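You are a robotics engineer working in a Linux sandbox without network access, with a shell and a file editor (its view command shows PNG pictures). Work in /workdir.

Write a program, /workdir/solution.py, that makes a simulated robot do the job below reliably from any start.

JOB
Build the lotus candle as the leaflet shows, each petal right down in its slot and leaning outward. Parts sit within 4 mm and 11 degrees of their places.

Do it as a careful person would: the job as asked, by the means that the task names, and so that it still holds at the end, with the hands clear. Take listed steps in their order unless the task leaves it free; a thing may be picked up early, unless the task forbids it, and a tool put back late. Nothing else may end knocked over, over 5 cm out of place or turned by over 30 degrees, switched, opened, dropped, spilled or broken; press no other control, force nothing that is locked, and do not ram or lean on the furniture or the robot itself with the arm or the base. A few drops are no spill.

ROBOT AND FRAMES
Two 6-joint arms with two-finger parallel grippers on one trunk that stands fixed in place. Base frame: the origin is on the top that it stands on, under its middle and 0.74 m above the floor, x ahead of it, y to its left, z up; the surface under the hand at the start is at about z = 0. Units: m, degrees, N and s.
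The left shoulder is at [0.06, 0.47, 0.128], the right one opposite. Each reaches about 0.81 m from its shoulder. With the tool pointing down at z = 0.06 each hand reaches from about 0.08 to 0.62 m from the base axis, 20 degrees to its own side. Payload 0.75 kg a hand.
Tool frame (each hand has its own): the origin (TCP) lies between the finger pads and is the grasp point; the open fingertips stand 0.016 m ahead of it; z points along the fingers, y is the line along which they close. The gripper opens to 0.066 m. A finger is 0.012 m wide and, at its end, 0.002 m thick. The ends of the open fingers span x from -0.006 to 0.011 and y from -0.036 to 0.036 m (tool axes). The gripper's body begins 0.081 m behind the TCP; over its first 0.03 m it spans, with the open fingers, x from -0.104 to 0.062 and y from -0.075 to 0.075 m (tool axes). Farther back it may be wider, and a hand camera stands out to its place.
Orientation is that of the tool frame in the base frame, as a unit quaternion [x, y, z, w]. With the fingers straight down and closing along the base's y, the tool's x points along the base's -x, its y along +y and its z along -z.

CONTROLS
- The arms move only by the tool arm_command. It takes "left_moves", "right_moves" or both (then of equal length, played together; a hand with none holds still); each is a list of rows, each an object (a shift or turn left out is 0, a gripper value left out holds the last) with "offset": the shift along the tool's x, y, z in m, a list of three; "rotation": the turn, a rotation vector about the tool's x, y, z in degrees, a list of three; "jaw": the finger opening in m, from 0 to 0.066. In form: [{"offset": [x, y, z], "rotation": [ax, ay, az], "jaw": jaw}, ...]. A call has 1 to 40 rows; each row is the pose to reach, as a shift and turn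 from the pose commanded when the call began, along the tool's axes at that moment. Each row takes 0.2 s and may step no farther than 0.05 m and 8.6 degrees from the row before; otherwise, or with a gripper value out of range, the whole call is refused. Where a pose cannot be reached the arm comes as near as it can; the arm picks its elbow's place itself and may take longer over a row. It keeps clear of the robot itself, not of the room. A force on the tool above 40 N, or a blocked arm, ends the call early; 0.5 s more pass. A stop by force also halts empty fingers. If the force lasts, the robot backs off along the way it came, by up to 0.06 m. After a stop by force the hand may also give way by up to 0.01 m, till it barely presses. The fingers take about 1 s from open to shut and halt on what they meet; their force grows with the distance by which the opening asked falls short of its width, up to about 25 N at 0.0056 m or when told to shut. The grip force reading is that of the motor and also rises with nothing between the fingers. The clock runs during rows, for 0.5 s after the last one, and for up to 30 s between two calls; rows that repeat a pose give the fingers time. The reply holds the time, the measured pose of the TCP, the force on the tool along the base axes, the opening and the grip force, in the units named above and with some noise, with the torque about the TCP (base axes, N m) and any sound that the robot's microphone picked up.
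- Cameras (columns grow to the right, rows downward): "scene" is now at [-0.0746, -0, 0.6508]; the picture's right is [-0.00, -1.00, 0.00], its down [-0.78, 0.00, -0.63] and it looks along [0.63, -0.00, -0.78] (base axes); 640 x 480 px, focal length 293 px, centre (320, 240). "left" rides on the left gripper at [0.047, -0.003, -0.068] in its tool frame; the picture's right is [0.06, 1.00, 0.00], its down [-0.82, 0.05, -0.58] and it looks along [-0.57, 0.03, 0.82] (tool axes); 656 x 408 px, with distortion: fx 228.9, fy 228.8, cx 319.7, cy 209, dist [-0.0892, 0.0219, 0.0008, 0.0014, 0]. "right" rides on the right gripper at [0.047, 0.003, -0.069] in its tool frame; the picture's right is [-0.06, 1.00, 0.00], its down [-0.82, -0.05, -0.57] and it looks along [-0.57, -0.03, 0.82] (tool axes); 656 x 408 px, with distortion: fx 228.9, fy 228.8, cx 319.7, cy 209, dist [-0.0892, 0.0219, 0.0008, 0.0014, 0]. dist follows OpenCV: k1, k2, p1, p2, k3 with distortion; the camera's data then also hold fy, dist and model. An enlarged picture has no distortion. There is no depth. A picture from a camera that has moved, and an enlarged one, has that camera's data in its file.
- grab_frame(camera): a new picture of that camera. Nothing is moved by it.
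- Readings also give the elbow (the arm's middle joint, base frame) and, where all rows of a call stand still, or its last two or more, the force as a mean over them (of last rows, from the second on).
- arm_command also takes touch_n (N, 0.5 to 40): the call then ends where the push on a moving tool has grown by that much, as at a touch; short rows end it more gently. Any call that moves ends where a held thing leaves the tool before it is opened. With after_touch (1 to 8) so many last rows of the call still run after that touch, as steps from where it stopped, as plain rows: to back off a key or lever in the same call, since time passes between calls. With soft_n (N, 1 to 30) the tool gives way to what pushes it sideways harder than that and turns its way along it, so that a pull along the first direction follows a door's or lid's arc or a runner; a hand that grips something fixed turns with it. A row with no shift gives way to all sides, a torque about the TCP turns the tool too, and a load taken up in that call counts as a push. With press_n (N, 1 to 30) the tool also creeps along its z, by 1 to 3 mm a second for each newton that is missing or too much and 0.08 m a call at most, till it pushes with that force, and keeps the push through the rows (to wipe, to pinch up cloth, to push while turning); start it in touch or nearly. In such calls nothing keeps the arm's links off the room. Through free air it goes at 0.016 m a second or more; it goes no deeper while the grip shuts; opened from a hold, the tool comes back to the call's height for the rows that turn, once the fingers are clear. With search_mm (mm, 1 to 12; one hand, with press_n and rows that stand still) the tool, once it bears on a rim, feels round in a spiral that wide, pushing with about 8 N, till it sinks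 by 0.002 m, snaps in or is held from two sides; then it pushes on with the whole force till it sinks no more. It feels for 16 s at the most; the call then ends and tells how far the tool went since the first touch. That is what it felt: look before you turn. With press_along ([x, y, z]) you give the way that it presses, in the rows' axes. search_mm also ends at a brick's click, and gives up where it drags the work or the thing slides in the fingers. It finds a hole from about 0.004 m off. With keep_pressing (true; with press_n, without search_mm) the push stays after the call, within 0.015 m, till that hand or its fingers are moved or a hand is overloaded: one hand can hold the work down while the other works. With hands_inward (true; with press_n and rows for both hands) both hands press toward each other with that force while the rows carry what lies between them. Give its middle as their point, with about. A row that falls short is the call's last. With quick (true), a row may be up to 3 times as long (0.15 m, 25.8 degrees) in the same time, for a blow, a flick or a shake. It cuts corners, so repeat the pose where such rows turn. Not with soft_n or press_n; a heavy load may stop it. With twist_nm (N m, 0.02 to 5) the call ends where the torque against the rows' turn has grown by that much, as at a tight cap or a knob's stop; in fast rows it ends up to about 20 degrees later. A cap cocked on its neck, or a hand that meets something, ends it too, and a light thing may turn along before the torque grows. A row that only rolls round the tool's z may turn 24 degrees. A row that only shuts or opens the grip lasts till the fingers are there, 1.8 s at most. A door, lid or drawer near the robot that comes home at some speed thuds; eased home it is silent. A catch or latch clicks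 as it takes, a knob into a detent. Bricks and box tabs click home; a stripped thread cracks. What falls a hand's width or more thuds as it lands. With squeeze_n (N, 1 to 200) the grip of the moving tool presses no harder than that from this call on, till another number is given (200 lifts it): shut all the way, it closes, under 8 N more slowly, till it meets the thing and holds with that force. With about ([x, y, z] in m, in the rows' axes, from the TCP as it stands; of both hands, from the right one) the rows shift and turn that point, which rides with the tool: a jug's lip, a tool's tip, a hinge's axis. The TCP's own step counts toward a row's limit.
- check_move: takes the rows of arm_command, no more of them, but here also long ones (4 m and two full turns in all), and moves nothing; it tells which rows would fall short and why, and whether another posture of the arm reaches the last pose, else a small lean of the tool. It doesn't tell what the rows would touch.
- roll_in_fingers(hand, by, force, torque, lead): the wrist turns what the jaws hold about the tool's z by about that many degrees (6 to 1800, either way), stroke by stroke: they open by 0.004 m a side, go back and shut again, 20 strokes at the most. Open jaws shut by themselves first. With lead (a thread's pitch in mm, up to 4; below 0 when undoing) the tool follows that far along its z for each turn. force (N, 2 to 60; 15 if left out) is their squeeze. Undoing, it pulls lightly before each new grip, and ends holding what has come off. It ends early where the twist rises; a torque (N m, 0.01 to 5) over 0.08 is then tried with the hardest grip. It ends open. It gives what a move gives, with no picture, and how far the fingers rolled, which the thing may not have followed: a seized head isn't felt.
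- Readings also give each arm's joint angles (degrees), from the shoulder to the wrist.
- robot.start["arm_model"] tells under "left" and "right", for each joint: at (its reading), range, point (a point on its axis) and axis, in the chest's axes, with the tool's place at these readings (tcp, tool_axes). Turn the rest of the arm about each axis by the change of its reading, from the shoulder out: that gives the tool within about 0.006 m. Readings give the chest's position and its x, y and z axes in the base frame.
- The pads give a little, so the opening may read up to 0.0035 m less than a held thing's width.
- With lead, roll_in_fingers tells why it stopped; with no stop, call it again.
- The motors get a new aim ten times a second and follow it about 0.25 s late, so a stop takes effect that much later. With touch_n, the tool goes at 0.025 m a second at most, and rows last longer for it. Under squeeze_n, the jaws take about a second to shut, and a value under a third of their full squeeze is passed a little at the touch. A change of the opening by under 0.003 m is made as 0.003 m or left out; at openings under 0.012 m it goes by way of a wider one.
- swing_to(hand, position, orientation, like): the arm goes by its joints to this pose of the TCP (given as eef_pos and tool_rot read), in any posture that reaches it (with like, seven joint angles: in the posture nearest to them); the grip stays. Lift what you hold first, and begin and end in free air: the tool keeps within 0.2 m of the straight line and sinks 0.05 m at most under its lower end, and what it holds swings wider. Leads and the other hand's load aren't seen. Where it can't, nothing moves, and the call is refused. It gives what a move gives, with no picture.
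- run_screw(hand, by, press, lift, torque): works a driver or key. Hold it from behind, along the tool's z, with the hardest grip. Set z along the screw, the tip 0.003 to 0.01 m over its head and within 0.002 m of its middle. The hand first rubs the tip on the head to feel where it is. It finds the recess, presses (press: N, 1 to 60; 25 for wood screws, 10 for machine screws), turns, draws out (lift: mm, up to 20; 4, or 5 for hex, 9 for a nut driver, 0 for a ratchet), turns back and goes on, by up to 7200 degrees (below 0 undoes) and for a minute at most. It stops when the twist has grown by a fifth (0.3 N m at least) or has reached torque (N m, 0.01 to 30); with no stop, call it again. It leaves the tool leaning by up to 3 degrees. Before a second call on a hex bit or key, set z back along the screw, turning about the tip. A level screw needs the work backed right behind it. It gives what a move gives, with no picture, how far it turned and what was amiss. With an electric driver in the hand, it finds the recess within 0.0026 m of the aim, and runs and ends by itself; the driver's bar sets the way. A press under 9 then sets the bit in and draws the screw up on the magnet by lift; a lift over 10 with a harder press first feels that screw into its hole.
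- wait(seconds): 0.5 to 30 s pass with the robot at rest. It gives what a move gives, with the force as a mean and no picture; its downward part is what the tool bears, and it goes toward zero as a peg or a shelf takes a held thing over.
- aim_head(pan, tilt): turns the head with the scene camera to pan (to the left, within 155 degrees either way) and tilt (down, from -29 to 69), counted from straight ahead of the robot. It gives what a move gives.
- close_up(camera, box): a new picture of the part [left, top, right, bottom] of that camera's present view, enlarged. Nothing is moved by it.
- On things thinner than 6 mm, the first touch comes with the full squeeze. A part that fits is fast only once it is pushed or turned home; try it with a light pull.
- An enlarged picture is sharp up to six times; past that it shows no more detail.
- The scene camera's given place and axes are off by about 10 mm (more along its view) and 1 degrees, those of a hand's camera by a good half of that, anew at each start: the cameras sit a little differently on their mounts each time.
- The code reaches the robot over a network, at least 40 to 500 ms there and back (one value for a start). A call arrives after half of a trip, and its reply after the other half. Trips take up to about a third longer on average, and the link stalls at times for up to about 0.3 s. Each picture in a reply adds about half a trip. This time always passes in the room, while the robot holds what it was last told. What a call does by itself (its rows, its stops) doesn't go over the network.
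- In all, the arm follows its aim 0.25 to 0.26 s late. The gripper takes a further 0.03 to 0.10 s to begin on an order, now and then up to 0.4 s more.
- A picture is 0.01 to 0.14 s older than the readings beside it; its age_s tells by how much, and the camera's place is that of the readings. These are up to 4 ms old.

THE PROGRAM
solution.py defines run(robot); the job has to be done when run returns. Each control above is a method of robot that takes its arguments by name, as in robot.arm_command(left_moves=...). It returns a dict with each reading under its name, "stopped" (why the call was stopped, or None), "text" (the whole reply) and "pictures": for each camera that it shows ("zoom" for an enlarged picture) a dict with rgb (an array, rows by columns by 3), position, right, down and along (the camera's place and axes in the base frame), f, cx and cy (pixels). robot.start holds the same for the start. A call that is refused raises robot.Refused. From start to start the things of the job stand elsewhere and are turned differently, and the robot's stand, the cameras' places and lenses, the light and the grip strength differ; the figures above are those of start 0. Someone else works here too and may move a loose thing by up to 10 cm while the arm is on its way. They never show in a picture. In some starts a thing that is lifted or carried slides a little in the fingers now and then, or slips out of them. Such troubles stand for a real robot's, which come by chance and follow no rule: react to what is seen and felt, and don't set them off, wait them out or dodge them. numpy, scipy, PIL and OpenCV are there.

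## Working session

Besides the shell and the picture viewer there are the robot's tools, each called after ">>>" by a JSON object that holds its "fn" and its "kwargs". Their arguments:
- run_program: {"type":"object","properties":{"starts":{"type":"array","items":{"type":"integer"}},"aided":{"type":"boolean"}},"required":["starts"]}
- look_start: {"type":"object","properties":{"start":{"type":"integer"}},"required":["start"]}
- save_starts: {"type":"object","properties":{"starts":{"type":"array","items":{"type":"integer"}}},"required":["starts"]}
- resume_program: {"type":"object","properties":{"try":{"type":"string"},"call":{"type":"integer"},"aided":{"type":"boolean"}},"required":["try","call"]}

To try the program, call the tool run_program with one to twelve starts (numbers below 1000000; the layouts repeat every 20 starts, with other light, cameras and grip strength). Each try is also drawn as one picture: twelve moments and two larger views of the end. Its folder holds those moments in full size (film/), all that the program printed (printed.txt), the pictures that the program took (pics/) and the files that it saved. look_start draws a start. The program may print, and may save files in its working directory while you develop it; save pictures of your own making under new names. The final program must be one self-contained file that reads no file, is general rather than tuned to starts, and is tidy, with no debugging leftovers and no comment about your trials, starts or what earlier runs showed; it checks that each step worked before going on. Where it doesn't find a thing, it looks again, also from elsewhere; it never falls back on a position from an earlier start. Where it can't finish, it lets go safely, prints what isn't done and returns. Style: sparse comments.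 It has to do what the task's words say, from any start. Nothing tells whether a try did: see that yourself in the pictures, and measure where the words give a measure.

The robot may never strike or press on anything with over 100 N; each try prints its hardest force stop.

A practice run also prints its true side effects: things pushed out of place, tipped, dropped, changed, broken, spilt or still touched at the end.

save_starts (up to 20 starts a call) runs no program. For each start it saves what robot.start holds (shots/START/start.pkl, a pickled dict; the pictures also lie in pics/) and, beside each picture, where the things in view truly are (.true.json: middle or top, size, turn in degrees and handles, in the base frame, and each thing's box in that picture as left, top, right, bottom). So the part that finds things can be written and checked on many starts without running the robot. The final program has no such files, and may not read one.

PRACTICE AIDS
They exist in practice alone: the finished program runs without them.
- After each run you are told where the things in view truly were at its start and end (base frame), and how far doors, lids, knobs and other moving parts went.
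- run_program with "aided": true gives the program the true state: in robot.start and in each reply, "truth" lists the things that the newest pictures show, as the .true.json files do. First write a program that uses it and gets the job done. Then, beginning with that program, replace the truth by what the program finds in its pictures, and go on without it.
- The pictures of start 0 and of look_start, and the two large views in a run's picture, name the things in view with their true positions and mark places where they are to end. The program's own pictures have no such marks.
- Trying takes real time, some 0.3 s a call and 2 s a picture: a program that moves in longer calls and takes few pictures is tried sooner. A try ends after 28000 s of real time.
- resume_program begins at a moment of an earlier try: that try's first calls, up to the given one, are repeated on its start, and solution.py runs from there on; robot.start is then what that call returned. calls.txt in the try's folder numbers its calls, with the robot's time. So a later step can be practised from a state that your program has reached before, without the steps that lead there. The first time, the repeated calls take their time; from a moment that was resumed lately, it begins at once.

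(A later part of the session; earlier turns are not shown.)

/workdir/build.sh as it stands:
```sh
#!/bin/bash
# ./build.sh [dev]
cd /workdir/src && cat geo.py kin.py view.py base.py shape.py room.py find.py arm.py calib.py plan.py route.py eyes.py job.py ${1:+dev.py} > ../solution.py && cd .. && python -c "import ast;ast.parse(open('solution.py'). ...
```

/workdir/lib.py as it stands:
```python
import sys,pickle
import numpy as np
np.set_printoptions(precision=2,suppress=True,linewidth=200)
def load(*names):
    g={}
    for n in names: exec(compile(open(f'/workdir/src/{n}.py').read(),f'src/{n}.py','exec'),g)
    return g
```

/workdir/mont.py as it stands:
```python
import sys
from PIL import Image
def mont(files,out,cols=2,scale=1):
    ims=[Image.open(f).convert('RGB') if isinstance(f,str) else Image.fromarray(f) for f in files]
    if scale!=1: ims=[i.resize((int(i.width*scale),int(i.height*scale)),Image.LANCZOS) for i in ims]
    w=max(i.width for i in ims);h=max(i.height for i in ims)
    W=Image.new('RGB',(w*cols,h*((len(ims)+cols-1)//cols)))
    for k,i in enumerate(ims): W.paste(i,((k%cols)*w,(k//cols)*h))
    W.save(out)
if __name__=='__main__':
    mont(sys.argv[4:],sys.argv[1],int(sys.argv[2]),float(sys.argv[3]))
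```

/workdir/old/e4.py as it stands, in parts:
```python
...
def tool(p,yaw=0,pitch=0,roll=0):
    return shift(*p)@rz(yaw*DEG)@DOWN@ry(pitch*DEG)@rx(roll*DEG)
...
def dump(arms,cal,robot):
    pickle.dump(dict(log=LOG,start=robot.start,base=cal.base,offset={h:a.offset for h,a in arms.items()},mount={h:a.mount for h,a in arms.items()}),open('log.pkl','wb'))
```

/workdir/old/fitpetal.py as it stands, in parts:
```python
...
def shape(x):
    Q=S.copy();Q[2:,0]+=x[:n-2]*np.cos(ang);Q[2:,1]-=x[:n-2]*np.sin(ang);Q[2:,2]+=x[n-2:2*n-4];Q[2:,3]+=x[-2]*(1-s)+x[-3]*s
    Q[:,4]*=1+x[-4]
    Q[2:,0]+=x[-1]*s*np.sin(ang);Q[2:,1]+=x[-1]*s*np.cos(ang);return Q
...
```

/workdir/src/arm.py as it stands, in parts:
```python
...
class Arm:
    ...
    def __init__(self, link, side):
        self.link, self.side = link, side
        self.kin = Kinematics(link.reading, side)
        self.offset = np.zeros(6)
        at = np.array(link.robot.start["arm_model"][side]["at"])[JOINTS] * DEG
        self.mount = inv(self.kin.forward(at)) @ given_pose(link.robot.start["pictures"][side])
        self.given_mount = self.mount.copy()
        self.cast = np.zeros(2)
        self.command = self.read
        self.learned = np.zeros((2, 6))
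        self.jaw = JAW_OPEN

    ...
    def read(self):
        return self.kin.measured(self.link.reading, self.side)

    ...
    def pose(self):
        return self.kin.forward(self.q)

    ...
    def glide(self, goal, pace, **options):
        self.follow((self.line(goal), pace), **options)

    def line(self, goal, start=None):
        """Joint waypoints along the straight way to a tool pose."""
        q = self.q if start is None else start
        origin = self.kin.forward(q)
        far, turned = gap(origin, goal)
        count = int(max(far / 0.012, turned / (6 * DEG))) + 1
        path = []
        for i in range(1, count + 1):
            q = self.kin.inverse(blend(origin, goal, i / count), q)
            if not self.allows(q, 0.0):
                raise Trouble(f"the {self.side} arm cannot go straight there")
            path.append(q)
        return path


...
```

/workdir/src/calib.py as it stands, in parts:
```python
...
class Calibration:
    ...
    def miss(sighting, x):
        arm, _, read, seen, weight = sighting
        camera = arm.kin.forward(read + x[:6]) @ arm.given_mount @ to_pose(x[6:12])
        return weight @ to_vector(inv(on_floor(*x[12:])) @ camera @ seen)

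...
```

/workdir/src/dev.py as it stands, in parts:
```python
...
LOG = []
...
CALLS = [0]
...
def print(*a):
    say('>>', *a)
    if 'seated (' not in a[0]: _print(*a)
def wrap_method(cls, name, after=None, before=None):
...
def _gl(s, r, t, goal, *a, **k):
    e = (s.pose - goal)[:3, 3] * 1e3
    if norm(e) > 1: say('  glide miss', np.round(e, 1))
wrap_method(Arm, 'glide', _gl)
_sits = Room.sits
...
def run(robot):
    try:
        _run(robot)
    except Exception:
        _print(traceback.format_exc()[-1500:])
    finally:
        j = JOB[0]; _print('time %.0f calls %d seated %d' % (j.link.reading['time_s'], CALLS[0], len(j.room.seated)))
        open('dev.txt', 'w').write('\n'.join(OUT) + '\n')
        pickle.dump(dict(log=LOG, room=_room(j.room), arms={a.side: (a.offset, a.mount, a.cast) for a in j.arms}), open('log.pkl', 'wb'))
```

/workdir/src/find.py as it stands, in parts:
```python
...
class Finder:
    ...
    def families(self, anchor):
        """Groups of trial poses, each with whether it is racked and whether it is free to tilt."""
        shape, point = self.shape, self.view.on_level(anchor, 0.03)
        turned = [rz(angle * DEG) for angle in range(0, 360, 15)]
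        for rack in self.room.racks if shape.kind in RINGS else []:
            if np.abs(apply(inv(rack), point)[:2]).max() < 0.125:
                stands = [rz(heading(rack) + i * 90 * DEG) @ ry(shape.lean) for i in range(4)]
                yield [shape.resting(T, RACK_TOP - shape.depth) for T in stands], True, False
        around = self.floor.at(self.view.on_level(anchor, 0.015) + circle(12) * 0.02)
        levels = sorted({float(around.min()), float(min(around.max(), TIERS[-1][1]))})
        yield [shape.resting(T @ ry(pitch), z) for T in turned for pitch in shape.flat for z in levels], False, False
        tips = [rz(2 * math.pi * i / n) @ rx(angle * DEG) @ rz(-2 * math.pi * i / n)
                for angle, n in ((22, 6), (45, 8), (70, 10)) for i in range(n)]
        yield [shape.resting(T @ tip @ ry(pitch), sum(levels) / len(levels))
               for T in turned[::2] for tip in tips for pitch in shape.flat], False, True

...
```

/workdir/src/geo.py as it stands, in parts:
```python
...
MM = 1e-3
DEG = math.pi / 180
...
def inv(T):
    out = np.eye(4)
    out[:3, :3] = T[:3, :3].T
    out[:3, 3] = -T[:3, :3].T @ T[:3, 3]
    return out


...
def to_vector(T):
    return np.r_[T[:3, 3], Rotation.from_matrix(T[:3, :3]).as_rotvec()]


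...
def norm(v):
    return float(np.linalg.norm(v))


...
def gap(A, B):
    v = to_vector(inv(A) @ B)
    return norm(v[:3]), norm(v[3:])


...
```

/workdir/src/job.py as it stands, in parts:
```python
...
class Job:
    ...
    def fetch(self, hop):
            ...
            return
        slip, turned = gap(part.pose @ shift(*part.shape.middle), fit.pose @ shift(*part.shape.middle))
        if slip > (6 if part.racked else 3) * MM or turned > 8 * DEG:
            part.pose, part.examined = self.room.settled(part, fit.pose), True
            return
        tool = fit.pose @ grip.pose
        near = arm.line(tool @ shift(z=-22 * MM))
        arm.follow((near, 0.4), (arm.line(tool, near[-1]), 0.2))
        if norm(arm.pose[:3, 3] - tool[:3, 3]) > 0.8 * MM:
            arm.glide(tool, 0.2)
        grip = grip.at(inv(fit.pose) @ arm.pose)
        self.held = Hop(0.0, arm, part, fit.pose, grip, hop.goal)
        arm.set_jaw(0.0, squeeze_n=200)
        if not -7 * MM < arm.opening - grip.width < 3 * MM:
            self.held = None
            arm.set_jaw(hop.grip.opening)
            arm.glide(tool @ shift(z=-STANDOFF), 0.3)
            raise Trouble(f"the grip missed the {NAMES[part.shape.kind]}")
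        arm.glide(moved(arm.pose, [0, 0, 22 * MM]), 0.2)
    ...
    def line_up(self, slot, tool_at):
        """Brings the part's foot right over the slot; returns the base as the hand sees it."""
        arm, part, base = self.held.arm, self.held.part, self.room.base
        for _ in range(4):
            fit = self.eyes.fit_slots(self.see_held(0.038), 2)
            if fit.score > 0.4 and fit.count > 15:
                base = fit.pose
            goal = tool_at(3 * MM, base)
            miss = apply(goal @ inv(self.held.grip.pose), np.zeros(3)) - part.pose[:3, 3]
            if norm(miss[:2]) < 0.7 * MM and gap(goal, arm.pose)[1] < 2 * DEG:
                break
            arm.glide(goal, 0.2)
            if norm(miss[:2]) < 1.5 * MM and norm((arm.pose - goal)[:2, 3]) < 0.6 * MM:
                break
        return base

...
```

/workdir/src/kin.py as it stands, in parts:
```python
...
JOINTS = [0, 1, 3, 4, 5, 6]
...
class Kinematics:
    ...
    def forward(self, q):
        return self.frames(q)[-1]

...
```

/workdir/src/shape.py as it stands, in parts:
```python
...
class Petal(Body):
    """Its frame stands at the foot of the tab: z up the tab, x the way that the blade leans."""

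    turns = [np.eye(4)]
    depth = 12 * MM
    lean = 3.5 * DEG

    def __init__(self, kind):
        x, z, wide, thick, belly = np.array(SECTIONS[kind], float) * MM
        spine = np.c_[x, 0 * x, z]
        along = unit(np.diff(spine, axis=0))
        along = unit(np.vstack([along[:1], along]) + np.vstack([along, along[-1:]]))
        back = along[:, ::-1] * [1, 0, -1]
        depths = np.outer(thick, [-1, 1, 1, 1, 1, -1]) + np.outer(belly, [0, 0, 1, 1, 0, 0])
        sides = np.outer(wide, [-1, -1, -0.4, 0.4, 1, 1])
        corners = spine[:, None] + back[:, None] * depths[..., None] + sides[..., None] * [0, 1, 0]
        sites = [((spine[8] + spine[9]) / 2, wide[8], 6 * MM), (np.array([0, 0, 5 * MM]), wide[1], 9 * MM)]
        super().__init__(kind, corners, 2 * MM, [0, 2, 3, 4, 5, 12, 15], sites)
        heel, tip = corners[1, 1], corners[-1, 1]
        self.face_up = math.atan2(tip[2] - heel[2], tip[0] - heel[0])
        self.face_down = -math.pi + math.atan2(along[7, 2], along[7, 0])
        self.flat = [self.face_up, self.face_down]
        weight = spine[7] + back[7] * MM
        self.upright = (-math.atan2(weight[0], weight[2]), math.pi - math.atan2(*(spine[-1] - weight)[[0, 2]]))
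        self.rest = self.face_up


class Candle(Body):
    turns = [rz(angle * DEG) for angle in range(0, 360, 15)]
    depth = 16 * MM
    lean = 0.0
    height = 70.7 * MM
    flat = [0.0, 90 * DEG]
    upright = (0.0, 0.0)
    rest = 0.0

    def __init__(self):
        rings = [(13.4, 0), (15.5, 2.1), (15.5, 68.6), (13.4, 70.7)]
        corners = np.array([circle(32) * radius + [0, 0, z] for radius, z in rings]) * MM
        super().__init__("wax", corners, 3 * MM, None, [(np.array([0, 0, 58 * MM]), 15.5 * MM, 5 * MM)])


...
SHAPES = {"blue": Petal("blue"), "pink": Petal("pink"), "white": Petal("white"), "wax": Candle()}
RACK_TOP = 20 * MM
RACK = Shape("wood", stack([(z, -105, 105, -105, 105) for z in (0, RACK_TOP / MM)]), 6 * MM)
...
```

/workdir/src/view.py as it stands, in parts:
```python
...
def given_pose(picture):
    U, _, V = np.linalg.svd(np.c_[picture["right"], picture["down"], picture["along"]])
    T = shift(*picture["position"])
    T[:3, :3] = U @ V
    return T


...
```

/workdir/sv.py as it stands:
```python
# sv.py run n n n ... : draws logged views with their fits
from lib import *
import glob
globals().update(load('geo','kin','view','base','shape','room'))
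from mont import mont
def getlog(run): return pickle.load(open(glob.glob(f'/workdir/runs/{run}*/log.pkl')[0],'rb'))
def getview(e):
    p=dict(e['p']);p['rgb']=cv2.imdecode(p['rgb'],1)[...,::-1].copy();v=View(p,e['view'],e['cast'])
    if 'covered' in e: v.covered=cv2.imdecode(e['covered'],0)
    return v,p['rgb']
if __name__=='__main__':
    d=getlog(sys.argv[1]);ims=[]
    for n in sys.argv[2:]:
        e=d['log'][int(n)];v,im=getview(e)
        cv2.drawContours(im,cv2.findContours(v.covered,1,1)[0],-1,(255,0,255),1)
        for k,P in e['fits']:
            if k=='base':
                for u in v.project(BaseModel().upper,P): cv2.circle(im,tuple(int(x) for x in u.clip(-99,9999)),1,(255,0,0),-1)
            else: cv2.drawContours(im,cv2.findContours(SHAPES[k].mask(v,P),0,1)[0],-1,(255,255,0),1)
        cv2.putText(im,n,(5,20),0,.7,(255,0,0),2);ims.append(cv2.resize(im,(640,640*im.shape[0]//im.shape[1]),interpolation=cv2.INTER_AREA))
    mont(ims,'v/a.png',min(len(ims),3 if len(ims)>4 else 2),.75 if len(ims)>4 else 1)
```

```bash
cd /workdir
sed -n '17,52p' runs/016_start0/dev.txt | cut -c1-170; echo ...; grep -E "plan|identify|part_at|lay" runs/016_start0/dev.txt | cut -c1-130; grep -A22 "wax', 0)" runs/016_start0/dev.txt | head -24 | cut -c1-120
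```

```text
  98.0 #50 calibrated True [345.7 17.9 0.0|-3.5 0.0 0.0]
  98.0 #55   v21 base 0.81 n388 [0.1 -0.0 -0.1|-0.0 -0.0 0.0]
  98.0 #55 survey 2s v21 2 blR(342,216) blR(200,219) blR(210,289) blR(280,279) blR(220,358) blR(270,209) blL(492,236) blL(313,405) piR(195,-281) piR(254,-242) piR(293,-30
  98.0 #55 examine 
 112.3 #59    part_at 0.95
 112.3 #59 identify 0s [22, 23] ('[350.4 398.0 1.6|174.3 53.0 -1.0]', False)
 112.3 #59 examine 
 124.5 #63    part_at 0.97
 124.5 #63 identify 0s [24, 25] ('[524.9 215.2 1.6|147.5 53.0 0.5]', False)
 124.5 #63 plan 6s left R [322.4 219.7 8.0|-9.4 3.4 -0.3]->('blue', 4) p-10 k0.0 c0.0 open13
 138.6 #66   v26 part 1.00 n71 [-1.1 -0.5 0.5|0.1 -0.2 0.9]
 142.9 #68   jaw 0.0 -> 39.8
 144.7 #69   glide miss [-0.7  0.5 -1.1]
 144.7 #69 seat ('blue', 4)
 151.1 #71   v27 part 1.00 n77 [-0.7 -0.3 -0.2|0.9 -0.7 0.3]
 151.1 #72   v28 base 0.85 n140 [0.3 -0.6 0.2|-0.0 0.0 0.0]
 154.0 #74   v29 part 0.81 n73 [-0.6 0.9 0.2|0.1 0.5 0.2]
 154.0 #74   v29 base 0.85 n72 [0.4 -0.8 0.3|0.0 -0.0 -0.0]
 155.4 #75   glide miss [-0.7 -0.1  1.7]
 155.4 #76   v30 part 0.79 n73 [-0.9 0.9 0.3|-0.1 -0.4 -0.4]
 155.4 #76   v30 base 0.85 n66 [0.5 -0.6 0.3|0.0 -0.0 -0.0]
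 156.8 #78   v31 part 0.78 n73 [-0.8 0.8 0.0|0.6 -0.2 0.5]
 156.8 #78   v31 base 0.85 n71 [0.4 -0.7 0.3|0.0 -0.0 0.0]
 158.2 #80   v32 part 0.78 n73 [-0.5 1.1 0.0|-0.2 0.4 -0.3]
 158.2 #80   v32 base 0.87 n75 [0.3 -0.8 0.2|0.0 -0.1 0.0]
 159.6 #81   glide miss [ 0.9 -0.9 -1.2]
 161.8 #82   glide miss [-6.1 -2.5  6.4]
 161.8 #83   v33 part 0.93 n56 [-0.6 1.0 0.4|-0.0 13.4 0.3]
 161.8 #83   sits False [-1.3 1.4 10.2|0.2 12.8 0.3]
 163.6 #84   glide miss [-0.2 -0.  -1.2]
 163.6 #85   v34 part 0.87 n77 [-0.8 1.0 0.5|-0.1 1.4 -0.0]
 163.6 #85   v34 base 0.84 n49 [0.4 -0.8 0.3|-0.0 -0.0 0.0]
 167.1 #86   glide miss [ 0.2  0.4 -1.6]
 167.1 #87   v35 part 0.83 n78 [-0.9 1.5 -0.1|0.3 0.0 0.1]
 167.1 #87   v35 base 0.94 n52 [0.7 -1.0 0.1|-0.1 -0.1 0.0]
 168.5 #88   glide miss [ 0.7 -0.2 -1.4]
...
 112.3 #59    part_at 0.95
 112.3 #59 identify 0s [22, 23] ('[350.4 398.0 1.6|174.3 53.0 -1.0]', False)
 124.5 #63    part_at 0.97
 124.5 #63 identify 0s [24, 25] ('[524.9 215.2 1.6|147.5 53.0 0.5]', False)
 124.5 #63 plan 6s left R [322.4 219.7 8.0|-9.4 3.4 -0.3]->('blue', 4) p-10 k0.0 c0.0 open13
 176.8 #97 plan 5s left R [181.2 222.3 7.7|-8.3 2.9 -0.6]->('blue', 0) p-10 k0.0 c0.1 open13
 214.3 #120 plan 6s left R [191.5 291.9 7.6|-9.4 2.7 -0.9]->('blue', 2) p-10 k0.0 c0.1 open13
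 245.6 #136 plan 5s left R [260.7 281.8 7.7|-9.3 2.9 -0.8]->('blue', 6) p-19 k0.0 c0.2 open13
 276.6 #152 plan 5s left R [201.5 361.6 7.6|-10.8 2.6 -1.0]->('blue', 1) p-10 k0.0 c0.0 open13
 306.4 #168 plan 3s left R [250.5 212.2 7.9|-8.0 3.2 -0.4]->('blue', 3) p-10 k0.0 c0.0 open13
 340.4 #188 plan 3s left L [524.9 215.2 1.6|147.5 53.0 0.5]->('blue', 7) p-30 k0.0 c0.7 open13
 383.9 #211 plan 7s left L [350.4 398.0 1.6|174.3 53.0 -1.0]->('table', ('blue', 5)) p-69 k1.0 c4.3 open6
 401.2 #217 lay [153.9 80.4 2.5|150.0 53.9 0.0]
 417.2 #222 plan 0s left L [153.9 80.4 2.0|150.0 53.9 0.0]->('blue', 5) p-20 k0.0 c0.1 open13
 460.1 #254 plan 1s right R [244.4 -249.0 7.9|35.0 3.0 0.2]->('pink', 5) p0 k0.0 c0.1 open13
 492.7 #275 plan 1s right R [283.5 -307.6 8.0|36.1 3.0 0.2]->('pink', 3) p0 k0.0 c0.1 open13
 525.4 #297 plan 1s right R [186.1 -287.7 7.9|34.5 2.9 0.1]->('pink', 1) p-19 k0.0 c0.3 open13
 554.5 #315 plan 0s right R [322.5 -366.2 8.0|36.6 3.2 -0.0]->('pink', 4) p0 k0.5 c0.8 open13
 589.5 #339 plan 0s right R [225.2 -346.5 7.9|35.8 3.0 0.0]->('pink', 0) p-29 k0.0 c1.1 open13
 619.0 #356 plan 0s right R [264.0 -404.8 8.0|36.0 3.3 -0.1]->('pink', 2) p-30 k0.0 c1.1 open13
 657.9 #387 plan 1s right R [326.8 -246.5 8.1|34.3 3.6 -0.2]->('white', 2) p0 k0.0 c0.8 open13
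 688.1 #405 plan 1s right R [384.8 -333.7 8.1|35.1 3.7 -0.1]->('white', 0) p-20 k0.0 c0.8 open13
 724.2 #428 plan 0s right R [356.0 -290.3 8.1|34.3 3.7 -0.3]->('white', 3) p0 k0.3 c1.1 open13
 750.7 #445 plan 0s right R [297.3 -202.7 8.1|34.0 3.7 -0.1]->('white', 1) p0 k0.3 c1.4 open13
 797.0 #474    part_at 0.78
 797.0 #474 identify 1s [180, 181] ('[198.8 -83.5 0.1|47.3 0.4 -0.4]', False)
 797.0 #474 plan 0s left L [198.8 -83.5 0.1|-117.7 -0.5 0.3]->('wax', 0) p-10 k0.0 c0.7 open13
 797.0 #474 plan 0s left L [198.8 -83.5 0.1|-117.7 -0.5 0.3]->('wax', 0) p-10 k0.0 c0.7 open13
 809.0 #478   v182 part 0.95 n76 [1.3 1.9 -0.4|-0.2 0.6 3.4]
 812.7 #480   glide miss [-0.1  1.3 -2.5]
 814.1 #481   jaw 0.0 -> 29.8
 815.9 #483   v183 part 0.76 n76 [0.2 0.1 -0.3|-0.1 0.3 3.6]
 815.9 #483 seat ('wax', 0)
 821.9 #485   v184 part 0.78 n76 [-1.0 0.3 0.4|0.0 -0.7 0.7]
 821.9 #486   v185 base 0.70 n916 [-0.2 -0.0 0.3|-0.0 -0.1 0.1]
 825.0 #488   v186 part 0.75 n76 [0.0 0.5 0.1|-0.0 0.0 -0.4]
 825.0 #488   v186 base 0.68 n38 [-0.0 -0.1 -0.0|0.1 0.0 -0.0]
 827.8 #489   glide miss [ 0.4 -0.9  4.5]
 827.8 #490   v187 part 0.60 n53 [-0.0 0.3 -0.0|0.0 -0.2 -0.1]
 827.8 #490   v187 part 0.60 n52 [0.1 0.3 -0.1|0.1 0.3 0.4]
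 827.8 #490   v187 part 0.62 n52 [-0.2 0.3 0.0|-0.0 -0.7 -0.9]
 827.8 #490   v187 part 0.51 n51 [1.0 0.3 -0.5|0.6 3.9 -0.3]
 827.8 #490   v187 part 0.21 n58 [-2.0 0.2 0.8|-0.5 -23.0 0.2]
 827.8 #490   v187 part 0.26 n47 [-0.1 0.0 0.0|4.8 70.0 -0.1]
 827.8 #490   v187 part 0.38 n65 [0.4 0.0 3.1|-2.9 -54.4 1.3]
 827.8 #490   v187 part 0.22 n46 [-0.6 0.3 -0.1|3.5 81.9 1.4]
 827.8 #490   v187 part 0.08 n37 [-0.8 -0.2 0.4|-6.1 -93.3 -0.4]
 827.8 #490   sits False [0.8 -0.7 2.9|-0.1 -0.4 -0.2]
 830.1 #491   glide miss [-0.5 -0.1 -1.1]
 830.1 #492   v188 part 0.78 n76 [0.3 0.1 -0.1|0.0 0.3 -1.1]
 830.1 #492   v188 base 0.75 n36 [-0.0 -0.2 0.1|0.1 0.0 -0.0]
```

View /workdir/runs/016_start0/film.png

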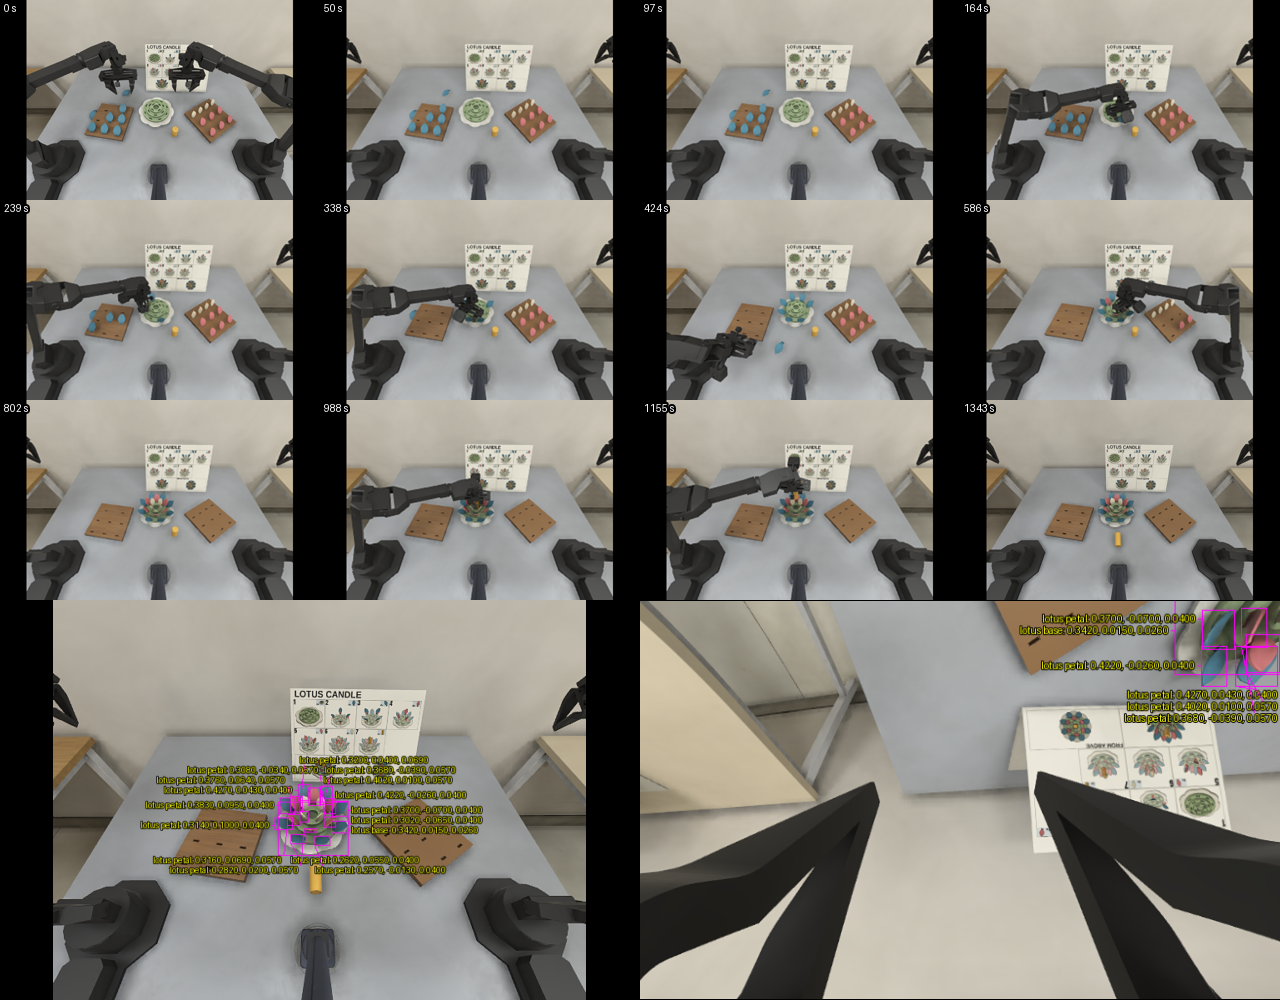

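```bash
cd /workdir && grep sits runs/016_start0/dev.txt | head -44 | awk '{$1=$2=$3="";printf "%s;", $0} END{print ""}'; cat > t9.py <<'E'
from sv import *
d=getlog(sys.argv[1])
for side in('left','right'):
    M=d['arms'][side][1];E=[];W=[]
    for n,e in enumerate(d['log']):
        if e.get('side')==side and n>21 and n<190:
            T=e['view']@inv(M);v=to_vector(inv(e['tool'])@T);E.append(np.r_[v[:3]*1e3,v[3:]/DEG]);W.append((T-e['tool'])[:3,3]*1e3)
    print(side,len(E),np.mean(E,0),np.std(E,0),'world',np.mean(W,0),np.std(W,0))
E
python t9.py 016; grep "glide miss" runs/016_start0/dev.txt | head -120 | python -c "
import sys,re,numpy as np
A=np.array([[float(x) for x in re.findall(r'-?\d+\.\d*',l.split('miss')[1])] for l in sys.stdin]);print(len(A),A.mean(0),A.std(0))"; cat old/exp2.py | head -45
```

```text
   False [-1.3 1.4 10.2|0.2 12.8 0.3];   True [-0.6 0.6 -0.1|0.2 1.5 0.1];   True [-0.3 0.4 -0.5|0.1 2.9 0.0];   True [-0.2 0.7 -0.5|0.4 0.6 0.2];   True [-0.0 0.4 -0.7|0.4 2.4 0.6];   True [-0.5 0.1 -0.7|0.1 -0.6 -0.1];   True [-0.4 0.4 -0.6|0.2 2.9 -0.0];   True [-1.0 0.3 -0.4|0.3 2.2 0.4];   True [-0.5 0.4 -0.8|0.0 3.1 0.0];   True [-0.4 -0.3 -0.8|0.2 2.5 -0.4];   True [-0.3 -0.5 -0.4|-0.1 3.1 -0.1];   True [-0.5 0.6 -0.1|0.2 0.2 0.2];   True [-0.3 0.4 -0.3|0.5 3.4 0.1];   True [-0.5 -0.3 -0.3|-0.2 0.4 -0.2];   True [-0.4 -0.3 -0.7|0.1 3.0 -0.0];   True [-0.6 0.9 0.2|0.7 0.6 0.5];   True [-0.2 0.5 -0.6|0.0 2.9 0.0];   True [0.1 -0.3 -0.8|-0.1 -0.2 -0.3];   True [-0.2 -0.1 -0.5|0.0 2.4 0.2];   True [0.6 -0.4 -0.8|0.0 -0.4 0.2];   True [-0.0 -0.3 -0.5|-0.0 1.7 -0.2];   True [-0.4 0.1 -0.3|-0.1 1.1 -0.2];   True [-0.6 -0.2 -0.7|0.3 2.9 -0.1];   True [0.4 -0.2 -1.3|0.0 -0.2 -0.2];   True [0.3 -0.1 -1.2|-0.1 2.4 -0.2];   True [-0.3 -0.3 -1.0|-0.3 2.2 0.1];   True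 [-0.2 0.0 -0.8|-0.2 2.4 -0.1];   True [0.2 0.5 -0.4|0.1 1.5 0.3];   True [-0.0 -0.3 -1.1|0.1 3.0 0.6];   True [0.3 -0.6 -1.0|0.1 0.5 0.2];   True [-0.4 -0.6 -0.6|-0.0 3.2 0.3];   False [-0.4 0.4 3.5|0.0 1.2 -0.4];   True [-0.6 0.3 0.5|0.0 1.8 0.1];   True [-0.8 -0.3 -0.7|-0.1 3.5 -0.2];   True [-0.1 -0.5 -0.8|0.0 0.5 -0.1];   True [-0.3 0.5 -0.6|-0.2 3.4 -0.1];   True [-0.0 0.1 -1.1|0.4 0.8 -0.7];   True [-0.2 0.2 -1.1|0.1 1.0 0.3];   False [0.8 -0.7 2.9|-0.1 -0.4 -0.2];   False [0.4 -0.3 2.5|0.0 0.2 -0.1];   False [0.9 -0.1 2.8|-0.1 -0.2 -0.1];   False [0.1 -0.4 2.8|-0.1 -0.2 -0.2];   False [0.7 -0.2 2.7|-0.1 -0.5 -0.3];   False [1.4 -0.6 2.9|-0.1 -0.7 -0.0];
left 81 [ 0.37  0.55 -0.12 -0.08 -0.01 -0.02] [0.39 0.39 0.2  0.07 0.06 0.04] world [ 0.47 -0.19  0.06] [0.51 0.5  0.18]
right 78 [-0.61  0.23  0.01 -0.05 -0.01 -0.02] [0.41 0.39 0.18 0.05 0.05 0.04] world [-0.49  0.21  0.09] [0.49 0.46 0.2 ]
120 [ 0.14666667 -0.14833333  0.8625    ] [0.86022607 0.71879336 2.25359204]

import pickle
LOG=[]
DOWN=ry(math.pi)
def tool(p,yaw=0,pitch=0,roll=0):
    return shift(*p)@rz(yaw*DEG)@DOWN@ry(pitch*DEG)@rx(roll*DEG)
class X:
    def __init__(s,robot):
        s.robot=robot; s.r=robot.start
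        s.k={h:Kinematics(robot.start,h) for h in('left','right')}
        s.cmd={h:s.k[h].measured(s.r,h) for h in s.k}
    def log(s,kind,r,**k):
        LOG.append(dict(kind=kind,r=r,cmd={h:c.copy() for h,c in s.cmd.items()},**k))
        if 'time_s' in r: s.r=r
        if r['stopped']: print('STOP',r['stopped'])
        return r
    def q(s,h): return s.k[h].measured(s.r,h)
    def swing(s,h,T,**k):
        q=s.k[h].inverse(T); l=np.insert(q/DEG,2,0)
        r=s.robot.swing_to(hand=h,position=T[:3,3].tolist(),orientation=Rotation.from_matrix(T[:3,:3]).as_quat().tolist(),like=l.tolist())
        s.cmd[h]=q; return s.log('swing',r,h=h)
    def joints(s,h,q,jaw=None,hold=2,n=1,**k):
        K=s.k[h]; q0=s.cmd[h]; T0=K.forward(q0)
        while True:
            Ts=[K.forward(q0+(q-q0)*i/n) for i in range(n+1)]
            g=np.array([gap(a,b) for a,b in zip(Ts,Ts[1:])]).max(0)
            if g[0]<0.04 and g[1]<8*DEG: break
            n+=1
        vs=[to_vector(inv(T0)@T) for T in Ts[1:]+[Ts[-1]]*hold]
        rows=[dict(offset=v[:3].tolist(),rotation=(v[3:]/DEG).tolist()) for v in vs]
        if jaw is not None:
            for w in rows:w['jaw']=jaw
        r=s.robot.arm_command(**{h+'_moves':rows},**k)
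        s.cmd[h]=q.copy(); return s.log('move',r,h=h,dq=q-q0)
    def pic(s,c,box=None,tag=''):
        r=s.robot.grab_frame(camera=c) if box is None else s.robot.close_up(camera=c,box=box)
        s.log('pic',r,cam=c,state={k:v for k,v in s.r.items() if k!='pictures'},tag=tag)
        return list(r['pictures'].values())[0]
    def save(s):
        pickle.dump(dict(start=s.robot.start,log=LOG),open('log.pkl','wb'))
```

```bash
cd /workdir && python - <<'E'
p='src/arm.py';s=open(p).read()
s=s.replace('''        at = np.array(link.robot.start["arm_model"][side]["at"])[JOINTS] * DEG
        self.mount = inv(self.kin.forward(at)) @ given_pose(link.robot.start["pictures"][side])
''','''        self.mount = inv(self.kin.forward(self.read)) @ given_pose(link.robot.start["pictures"][side])
''')
s=s.replace('''    def line(self, goal''','''    def settle(self, goal, slack=0.6 * MM, weights=(1, 1, 1)):
        """Corrects what the joints' friction has left over."""
        for _ in range(3):
            if norm((self.pose - goal)[:3, 3] * weights) > slack:
                self.glide(goal, 0.2)

    def line(self, goal''')
open(p,'w').write(s)
p='src/shape.py';s=open(p).read()
s=s.replace("    depth = 12 * MM\n","    depth = 12.7 * MM\n").replace("    depth = 16 * MM\n","    depth = 13.2 * MM\n")
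s=s.replace("RACK_TOP = 20 * MM","RACK_TOP, RACK_FLOOR = 20 * MM, 8 * MM")
open(p,'w').write(s)
p='src/find.py';s=open(p).read()
s=s.replace("RACK_TOP - shape.depth","RACK_FLOOR")
open(p,'w').write(s)
p='src/job.py';s=open(p).read()
s=s.replace('''        if norm(arm.pose[:3, 3] - tool[:3, 3]) > 0.8 * MM:
            arm.glide(tool, 0.2)
''','''        arm.settle(tool, (1.5 if part.racked else 0.8) * MM)
''')
s=s.replace('''            if norm(miss[:2]) < 0.7 * MM and gap(goal, arm.pose)[1] < 2 * DEG:
                break
            arm.glide(goal, 0.2)
            if norm(miss[:2]) < 1.5 * MM and norm((arm.pose - goal)[:2, 3]) < 0.6 * MM:
                break
''','''            if norm(miss[:2]) < 0.55 * MM and gap(goal, arm.pose)[1] < 2 * DEG:
                break
            arm.glide(goal, 0.2)
            arm.settle(goal, 0.5 * MM, (1, 1, 0.2))
            if norm(miss[:2]) < 2 * MM and norm((arm.pose - goal)[:2, 3]) < 0.5 * MM:
                break
''')
open(p,'w').write(s)
p='src/dev.py';s=open(p).read()
s=s.replace("wrap_method(Arm, 'glide', _gl)",'''wrap_method(Arm, 'glide', lambda s, r, t, goal, *a, **k: norm((s.pose - goal)[:3, 3]) > .002 and _gl(s, r, t, goal))
MOVES = []
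def _f0(s, *legs, **k): MOVES.append(dict(side=s.side, start=s.q, goal=legs[-1][0][-1], pace=legs[-1][1], legs=[l[0] for l in legs], learned=s.learned.copy(), learn=k.get('learn', True), call=CALLS[0]))
wrap_method(Arm, 'follow', lambda s, r, t, *a, **k: MOVES[-1].update(end=s.q, offset=s.offset), _f0)''')
s=s.replace("pickle.dump(dict(log=LOG,","pickle.dump(dict(log=LOG, moves=MOVES,")
open(p,'w').write(s)
E
./build.sh dev
```

```text
2337 solution.py
```

>>> {"fn": "run_program", "kwargs": {"starts": [10,16]}}

```text
start 10: the program ran to its end; ended at 925 s after 412 calls; force stops 0; side effects: none; picture: runs/017_start10/film.png
truly, at the start (base frame, m): lotus base middle [0.29, -0.094, 0.026], turned -90.0 degrees; lotus petal middle [0.276, 0.23, 0.035], turned -90.0 degrees; lotus petal middle [0.14, 0.057, 0.002], turned 129.0 degrees; lotus petal middle [0.276, 0.09, 0.035], turned -90.0 degrees; lotus petal middle [0.202, 0.304, 0.002], turned 180.0 degrees; lotus petal middle [0.346, 0.16, 0.035], turned -90.0 degrees; lotus petal middle [0.346, 0.09, 0.035], turned -90.0 degrees; lotus petal middle [0.439, 0.175, 0.019], turned 118.0 degrees; lotus petal middle [0.416, 0.107, 0.035], turned -90.0 degrees; lotus petal middle [0.189, -0.288, 0.002], turned -82.0 degrees; lotus petal middle [0.281, -0.369, 0.039], turned -93.0 degrees; lotus petal middle [0.227, -0.441, 0.015], turned -114.0 degrees; lotus petal middle [0.355, -0.303, 0.039], turned -93.0 degrees; lotus petal middle [0.351, -0.373, 0.039], turned -93.0 degrees; lotus petal middle [0.348, -0.443, 0.039], turned -93.0 degrees; lotus petal middle [0.418, -0.297, 0.038], turned -93.0 degrees
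truly, at the end (base frame, m): lotus base middle [0.29, -0.094, 0.026], turned -90.0 degrees; lotus petal middle [0.256, -0.011, 0.04], turned 22.0 degrees; lotus petal middle [0.372, -0.13, 0.04], turned -113.0 degrees; lotus petal middle [0.206, -0.128, 0.04], turned 112.0 degrees; lotus petal middle [0.324, -0.177, 0.04], turned -158.0 degrees; lotus petal middle [0.207, -0.06, 0.04], turned 67.0 degrees; lotus petal middle [0.284, -0.431, 0.03], turned 79.0 degrees; lotus petal middle [0.372, -0.06, 0.04], turned -68.0 degrees; lotus petal middle [0.325, -0.012, 0.04], turned -23.0 degrees; lotus petal middle [0.189, -0.288, 0.002], turned -82.0 degrees; lotus petal middle [0.281, -0.369, 0.039], turned -93.0 degrees; lotus petal middle [0.227, -0.441, 0.015], turned -114.0 degrees; lotus petal middle [0.355, -0.303, 0.039], turned -93.0 degrees; lotus petal middle [0.351, -0.373, 0.039], turned -93.0 degrees; lotus petal middle [0.348, -0.443, 0.039], turned -93.0 degrees; lotus petal middle [0.418, -0.297, 0.038], turned -93.0 degrees
The base is not where it was; looking for it.
The base is not where it was; looking for it.
The base is not where it was; looking for it.
The base is not where it was; looking for it.
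The base is not where it was; looking for it.
The base is not where it was; looking for it.
The base is not where it was; looking for it.
Trouble: stopped in row 1 (right hand): the held thing left the tool; the commanded pose is now the measured one
The base is not where it was; looking for it.
The base is not where it was; looking for it.
The base is not where it was; looking for it.
The base is not where it was; looking for it.
Trouble: no free way for the left arm
Trouble: no free way for the left arm
Not seated: blue petal 6, pink petal 2, pink petal 4, pink petal 6, pink petal 1, pink petal 3, pink petal 5, white petal 1, white petal 2, white petal 3, white petal 4, candle 1
time 924 calls 412 seated 7

start 16: the program ran to its end; ended at 1714 s after 765 calls; force stops 0; side effects: none; picture: runs/017_start16/film.png
truly, at the start (base frame, m): lotus base middle [0.35, -0.088, 0.026], turned -99.0 degrees; lotus petal middle [0.221, 0.233, 0.035], turned -75.0 degrees; lotus petal middle [0.239, 0.166, 0.035], turned -75.0 degrees; lotus petal middle [0.258, 0.098, 0.035], turned -75.0 degrees; lotus petal middle [0.288, 0.252, 0.035], turned -75.0 degrees; lotus petal middle [0.307, 0.184, 0.035], turned -75.0 degrees; lotus petal middle [0.325, 0.117, 0.035], turned -75.0 degrees; lotus petal middle [0.569, 0.14, 0.002], turned -134.0 degrees; lotus petal middle [0.388, 0.153, 0.035], turned -75.0 degrees; lotus petal middle [0.243, -0.302, 0.039], turned -86.0 degrees; lotus petal middle [0.248, -0.372, 0.039], turned -86.0 degrees; lotus petal middle [0.195, -0.476, 0.002], turned 158.0 degrees; lotus petal middle [0.313, -0.297, 0.039], turned -86.0 degrees; lotus petal middle [0.318, -0.367, 0.039], turned -86.0 degrees; lotus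 petal middle [0.322, -0.437, 0.039], turned -86.0 degrees; lotus petal middle [0.376, -0.284, 0.038], turned -86.0 degrees
truly, at the end (base frame, m): lotus base middle [0.35, -0.089, 0.026], turned -99.0 degrees; lotus petal middle [0.397, -0.013, 0.04], turned -31.0 degrees; lotus petal middle [0.304, -0.166, 0.04], turned 149.0 degrees; lotus petal middle [0.437, -0.067, 0.04], turned -76.0 degrees; lotus petal middle [0.273, -0.043, 0.04], turned 59.0 degrees; lotus petal middle [0.329, -0.002, 0.04], turned 14.0 degrees; lotus petal middle [0.372, -0.176, 0.04], turned -166.0 degrees; lotus petal middle [0.427, -0.135, 0.04], turned -121.0 degrees; lotus petal middle [0.263, -0.111, 0.04], turned 104.0 degrees; lotus petal middle [0.388, -0.042, 0.057], turned -39.0 degrees; lotus petal middle [0.291, -0.079, 0.057], turned 81.0 degrees; lotus petal middle [0.195, -0.476, 0.002], turned 158.0 degrees; lotus petal middle [0.313, -0.136, 0.057], turned 141.0 degrees; lotus petal middle [0.372, -0.145, 0.057], turned -159.0 degrees; lotus petal middle [0.409, -0.098, 0.057], turned -99.0 degrees; lotus petal middle [0.375, -0.284, 0.038], turned -86.0 degrees
The base is not where it was; looking for it.
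The base is not where it was; looking for it.
Trouble: the grip missed the pink petal
Trouble: the grip missed the pink petal
Trouble: the grip missed the pink petal
Trouble: the grip missed the pink petal
Trouble: the grip missed the pink petal
Trouble: the grip missed the pink petal
Trouble: the grip missed the pink petal
Trouble: the grip missed the pink petal
Trouble: the grip missed the pink petal
Trouble: the grip missed the pink petal
Trouble: the grip missed the pink petal
Trouble: the grip missed the pink petal
Trouble: the grip missed the pink petal
Trouble: the grip missed the pink petal
Trouble: the grip missed the pink petal
Trouble: the grip missed the pink petal
Giving up: the grip missed the pink petal
Not seated: pink petal 3, white petal 1, white petal 2, white petal 3, white petal 4, candle 1
time 1714 calls 765 seated 13
```

```bash
cd /workdir; f=runs/017_start10/dev.txt; grep -B6 -A2 -m2 "not where" $f | cut -c1-120; echo ....; grep -B8 -A14 "left the tool;" $f | cut -c1-150 | tail -22; echo ...; tail -22 $f | cut -c1-150; echo; f=runs/017_start16/dev.txt; grep -B8 -m1 "missed" $f | cut -c1-140; grep -B2 -m1 "not where" $f | cut -c1-140
```

```text
 316.2 #121   jaw 0.0 -> 39.1
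 318.3 #122   glide miss [-0.6 -0.6 -3.4]
 318.3 #122 seat ('blue', 0)
 321.9 #124   v43 part 0.98 n84 [0.1 -0.2 -0.6|-2.3 -0.9 -4.8]
 321.9 #125   v44 base 0.00 n5 [0.2 0.5 -0.0|-0.0 0.0 -0.0]
 321.9 #125 follow_base 
 321.9 #125 >> The base is not where it was; looking for it.
 326.9 #131   v46 base 0.86 n499 [-0.0 0.0 0.2|0.1 0.0 0.1]
 326.9 #131 seat ('blue', 0)
 333.6 #133   v47 part 0.99 n84 [0.2 -0.1 0.1|-0.5 0.3 -0.4]
 333.6 #134   v48 base 0.00 n6 [0.1 0.6 -0.0|-0.0 0.0 -0.0]
 333.6 #134 follow_base 
 333.6 #134 >> The base is not where it was; looking for it.
 338.6 #140   v50 base 0.85 n499 [-0.0 0.0 0.2|0.1 0.0 0.1]
 338.6 #140 seat ('blue', 0)
....
 391.7 #178   v67 part 1.00 n84 [0.0 -0.3 0.3|-0.5 0.1 -0.6]
 391.7 #179   v68 base 0.00 n0 [0.7 -4.3 0.0|0.0 0.0 0.0]
 391.7 #179 follow_base 
 391.7 #179 >> The base is not where it was; looking for it.
 396.9 #185   v70 base 0.84 n499 [-0.0 0.0 0.2|0.1 0.0 0.1]
 396.9 #185 seat ('blue', 0)
 400.7 #186 CALL arm_command stopped in row 1 (right hand): the held thing left the tool; the commanded pose is now the measured one []
 400.7 #186 >> Trouble: stopped in row 1 (right hand): the held thing left the tool; the commanded pose is now the measured one
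 400.7 #186 recover 
 407.6 #195   v72 base 0.85 n499 [-0.1 0.0 0.2|0.1 0.0 0.1]
 407.6 #196 survey 9s v73 2 blR(346,162) blR(416,110) blL(84,-6) blL(203,299) blL(439,175) blL(294,-430) piR(285,-367) piR(352,-440) piR(355,-370) piR
 407.6 #196 examine 
 433.1 #200    part_at 0.97
 433.1 #200 identify 0s [74, 75] ('[202.1 338.7 1.5|-90.0 53.0 0.2]', False)
 433.1 #200 examine 
 446.1 #204    part_at 0.91
 446.1 #204 identify 1s [76, 77] ('[467.7 194.3 7.5|-156.6 37.0 -7.7]', False)
 446.1 #204 examine 
 459.6 #208    part_at 0.98
 459.6 #208 identify 0s [78, 79] ('[114.5 16.5 1.5|-141.9 52.9 0.0]', False)
 459.6 #208 examine 
 475.5 #214    part_at 0.86
...
 864.3 #387 examine 
 880.2 #393    part_at 0.87
 880.2 #393 identify 0s [138, 139] ('[260.5 -422.3 36.9|-10.9 -40.4 179.8]', False)
 880.2 #393 plan 2s right L [45.0 150.4 1.6|-30.5 53.5 -0.5]->('blue', 7) p-20 k0.0 c0.1 open13
 889.7 #395   v140 part 1.00 n87 [1.4 -1.2 -1.7|-0.2 -1.1 0.0]
 896.2 #398   jaw 0.0 -> 39.8
 898.3 #399   glide miss [ 0.   0.2 -5.7]
 898.3 #400   v141 part 0.90 n81 [-0.5 0.3 -0.4|0.1 0.1 0.3]
 898.3 #400 seat ('blue', 7)
 903.5 #402   v142 part 0.99 n83 [2.6 -0.2 -1.7|0.7 -2.4 -0.0]
 903.5 #403   v143 base 0.86 n128 [0.1 0.8 0.0|0.1 0.0 0.1]
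 907.7 #405   v144 part 0.96 n78 [0.6 0.2 -0.3|0.0 -0.0 -0.0]
 907.7 #405   v144 base 0.79 n28 [0.3 0.2 -0.1|-0.0 0.1 0.1]
 911.2 #407   v145 part 0.98 n58 [0.4 -0.1 -0.3|-0.3 0.3 -0.1]
 911.2 #407   sits True [-0.1 -0.6 -0.6|-0.2 0.2 -0.2]
 913.3 #408   jaw 54.0 -> 53.6
 915.6 #410   v146 part 1.00 n67 [0.7 -0.0 -0.5|0.7 1.7 0.5]
 915.6 #410   sits True [-0.3 -0.4 -0.5|0.5 1.9 0.3]
 915.6 #410 >> The blue petal is seated (7 of 19).
 915.6 #410 plan 1s None
 915.6 #410 plan 1s None
 924.4 #412 >> Not seated: blue petal 6, pink petal 2, pink petal 4, pink petal 6, pink petal 1, pink petal 3, pink petal 5, white petal 1, white peta

 822.3 #402 plan 4s right L [212.1 -442.7 2.1|-113.1 68.0 -1.2]->('table', ('pink', 2)) p-89 k0.3 c3.3 open13
 834.8 #404   v132 part 0.99 n86 [-0.6 0.1 0.6|-0.1 -0.3 0.1]
 838.6 #406   glide miss [ 6.1 13.5 55.2]
 841.1 #407   glide miss [ 3.1 12.9 62.5]
 844.0 #408   glide miss [-1.  12.2 72.9]
 845.9 #409   jaw 0.0 -> 0.0
 847.9 #410   jaw 50.0 -> 50.2
 850.6 #411   glide miss [ 0.3 10.7 67.9]
 850.6 #411 >> Trouble: the grip missed the pink petal
 219.9 #97   v34 base 0.00 n9 [-0.1 1.0 0.0|0.0 0.0 -0.0]
 219.9 #97 follow_base 
 219.9 #97 >> The base is not where it was; looking for it.
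```

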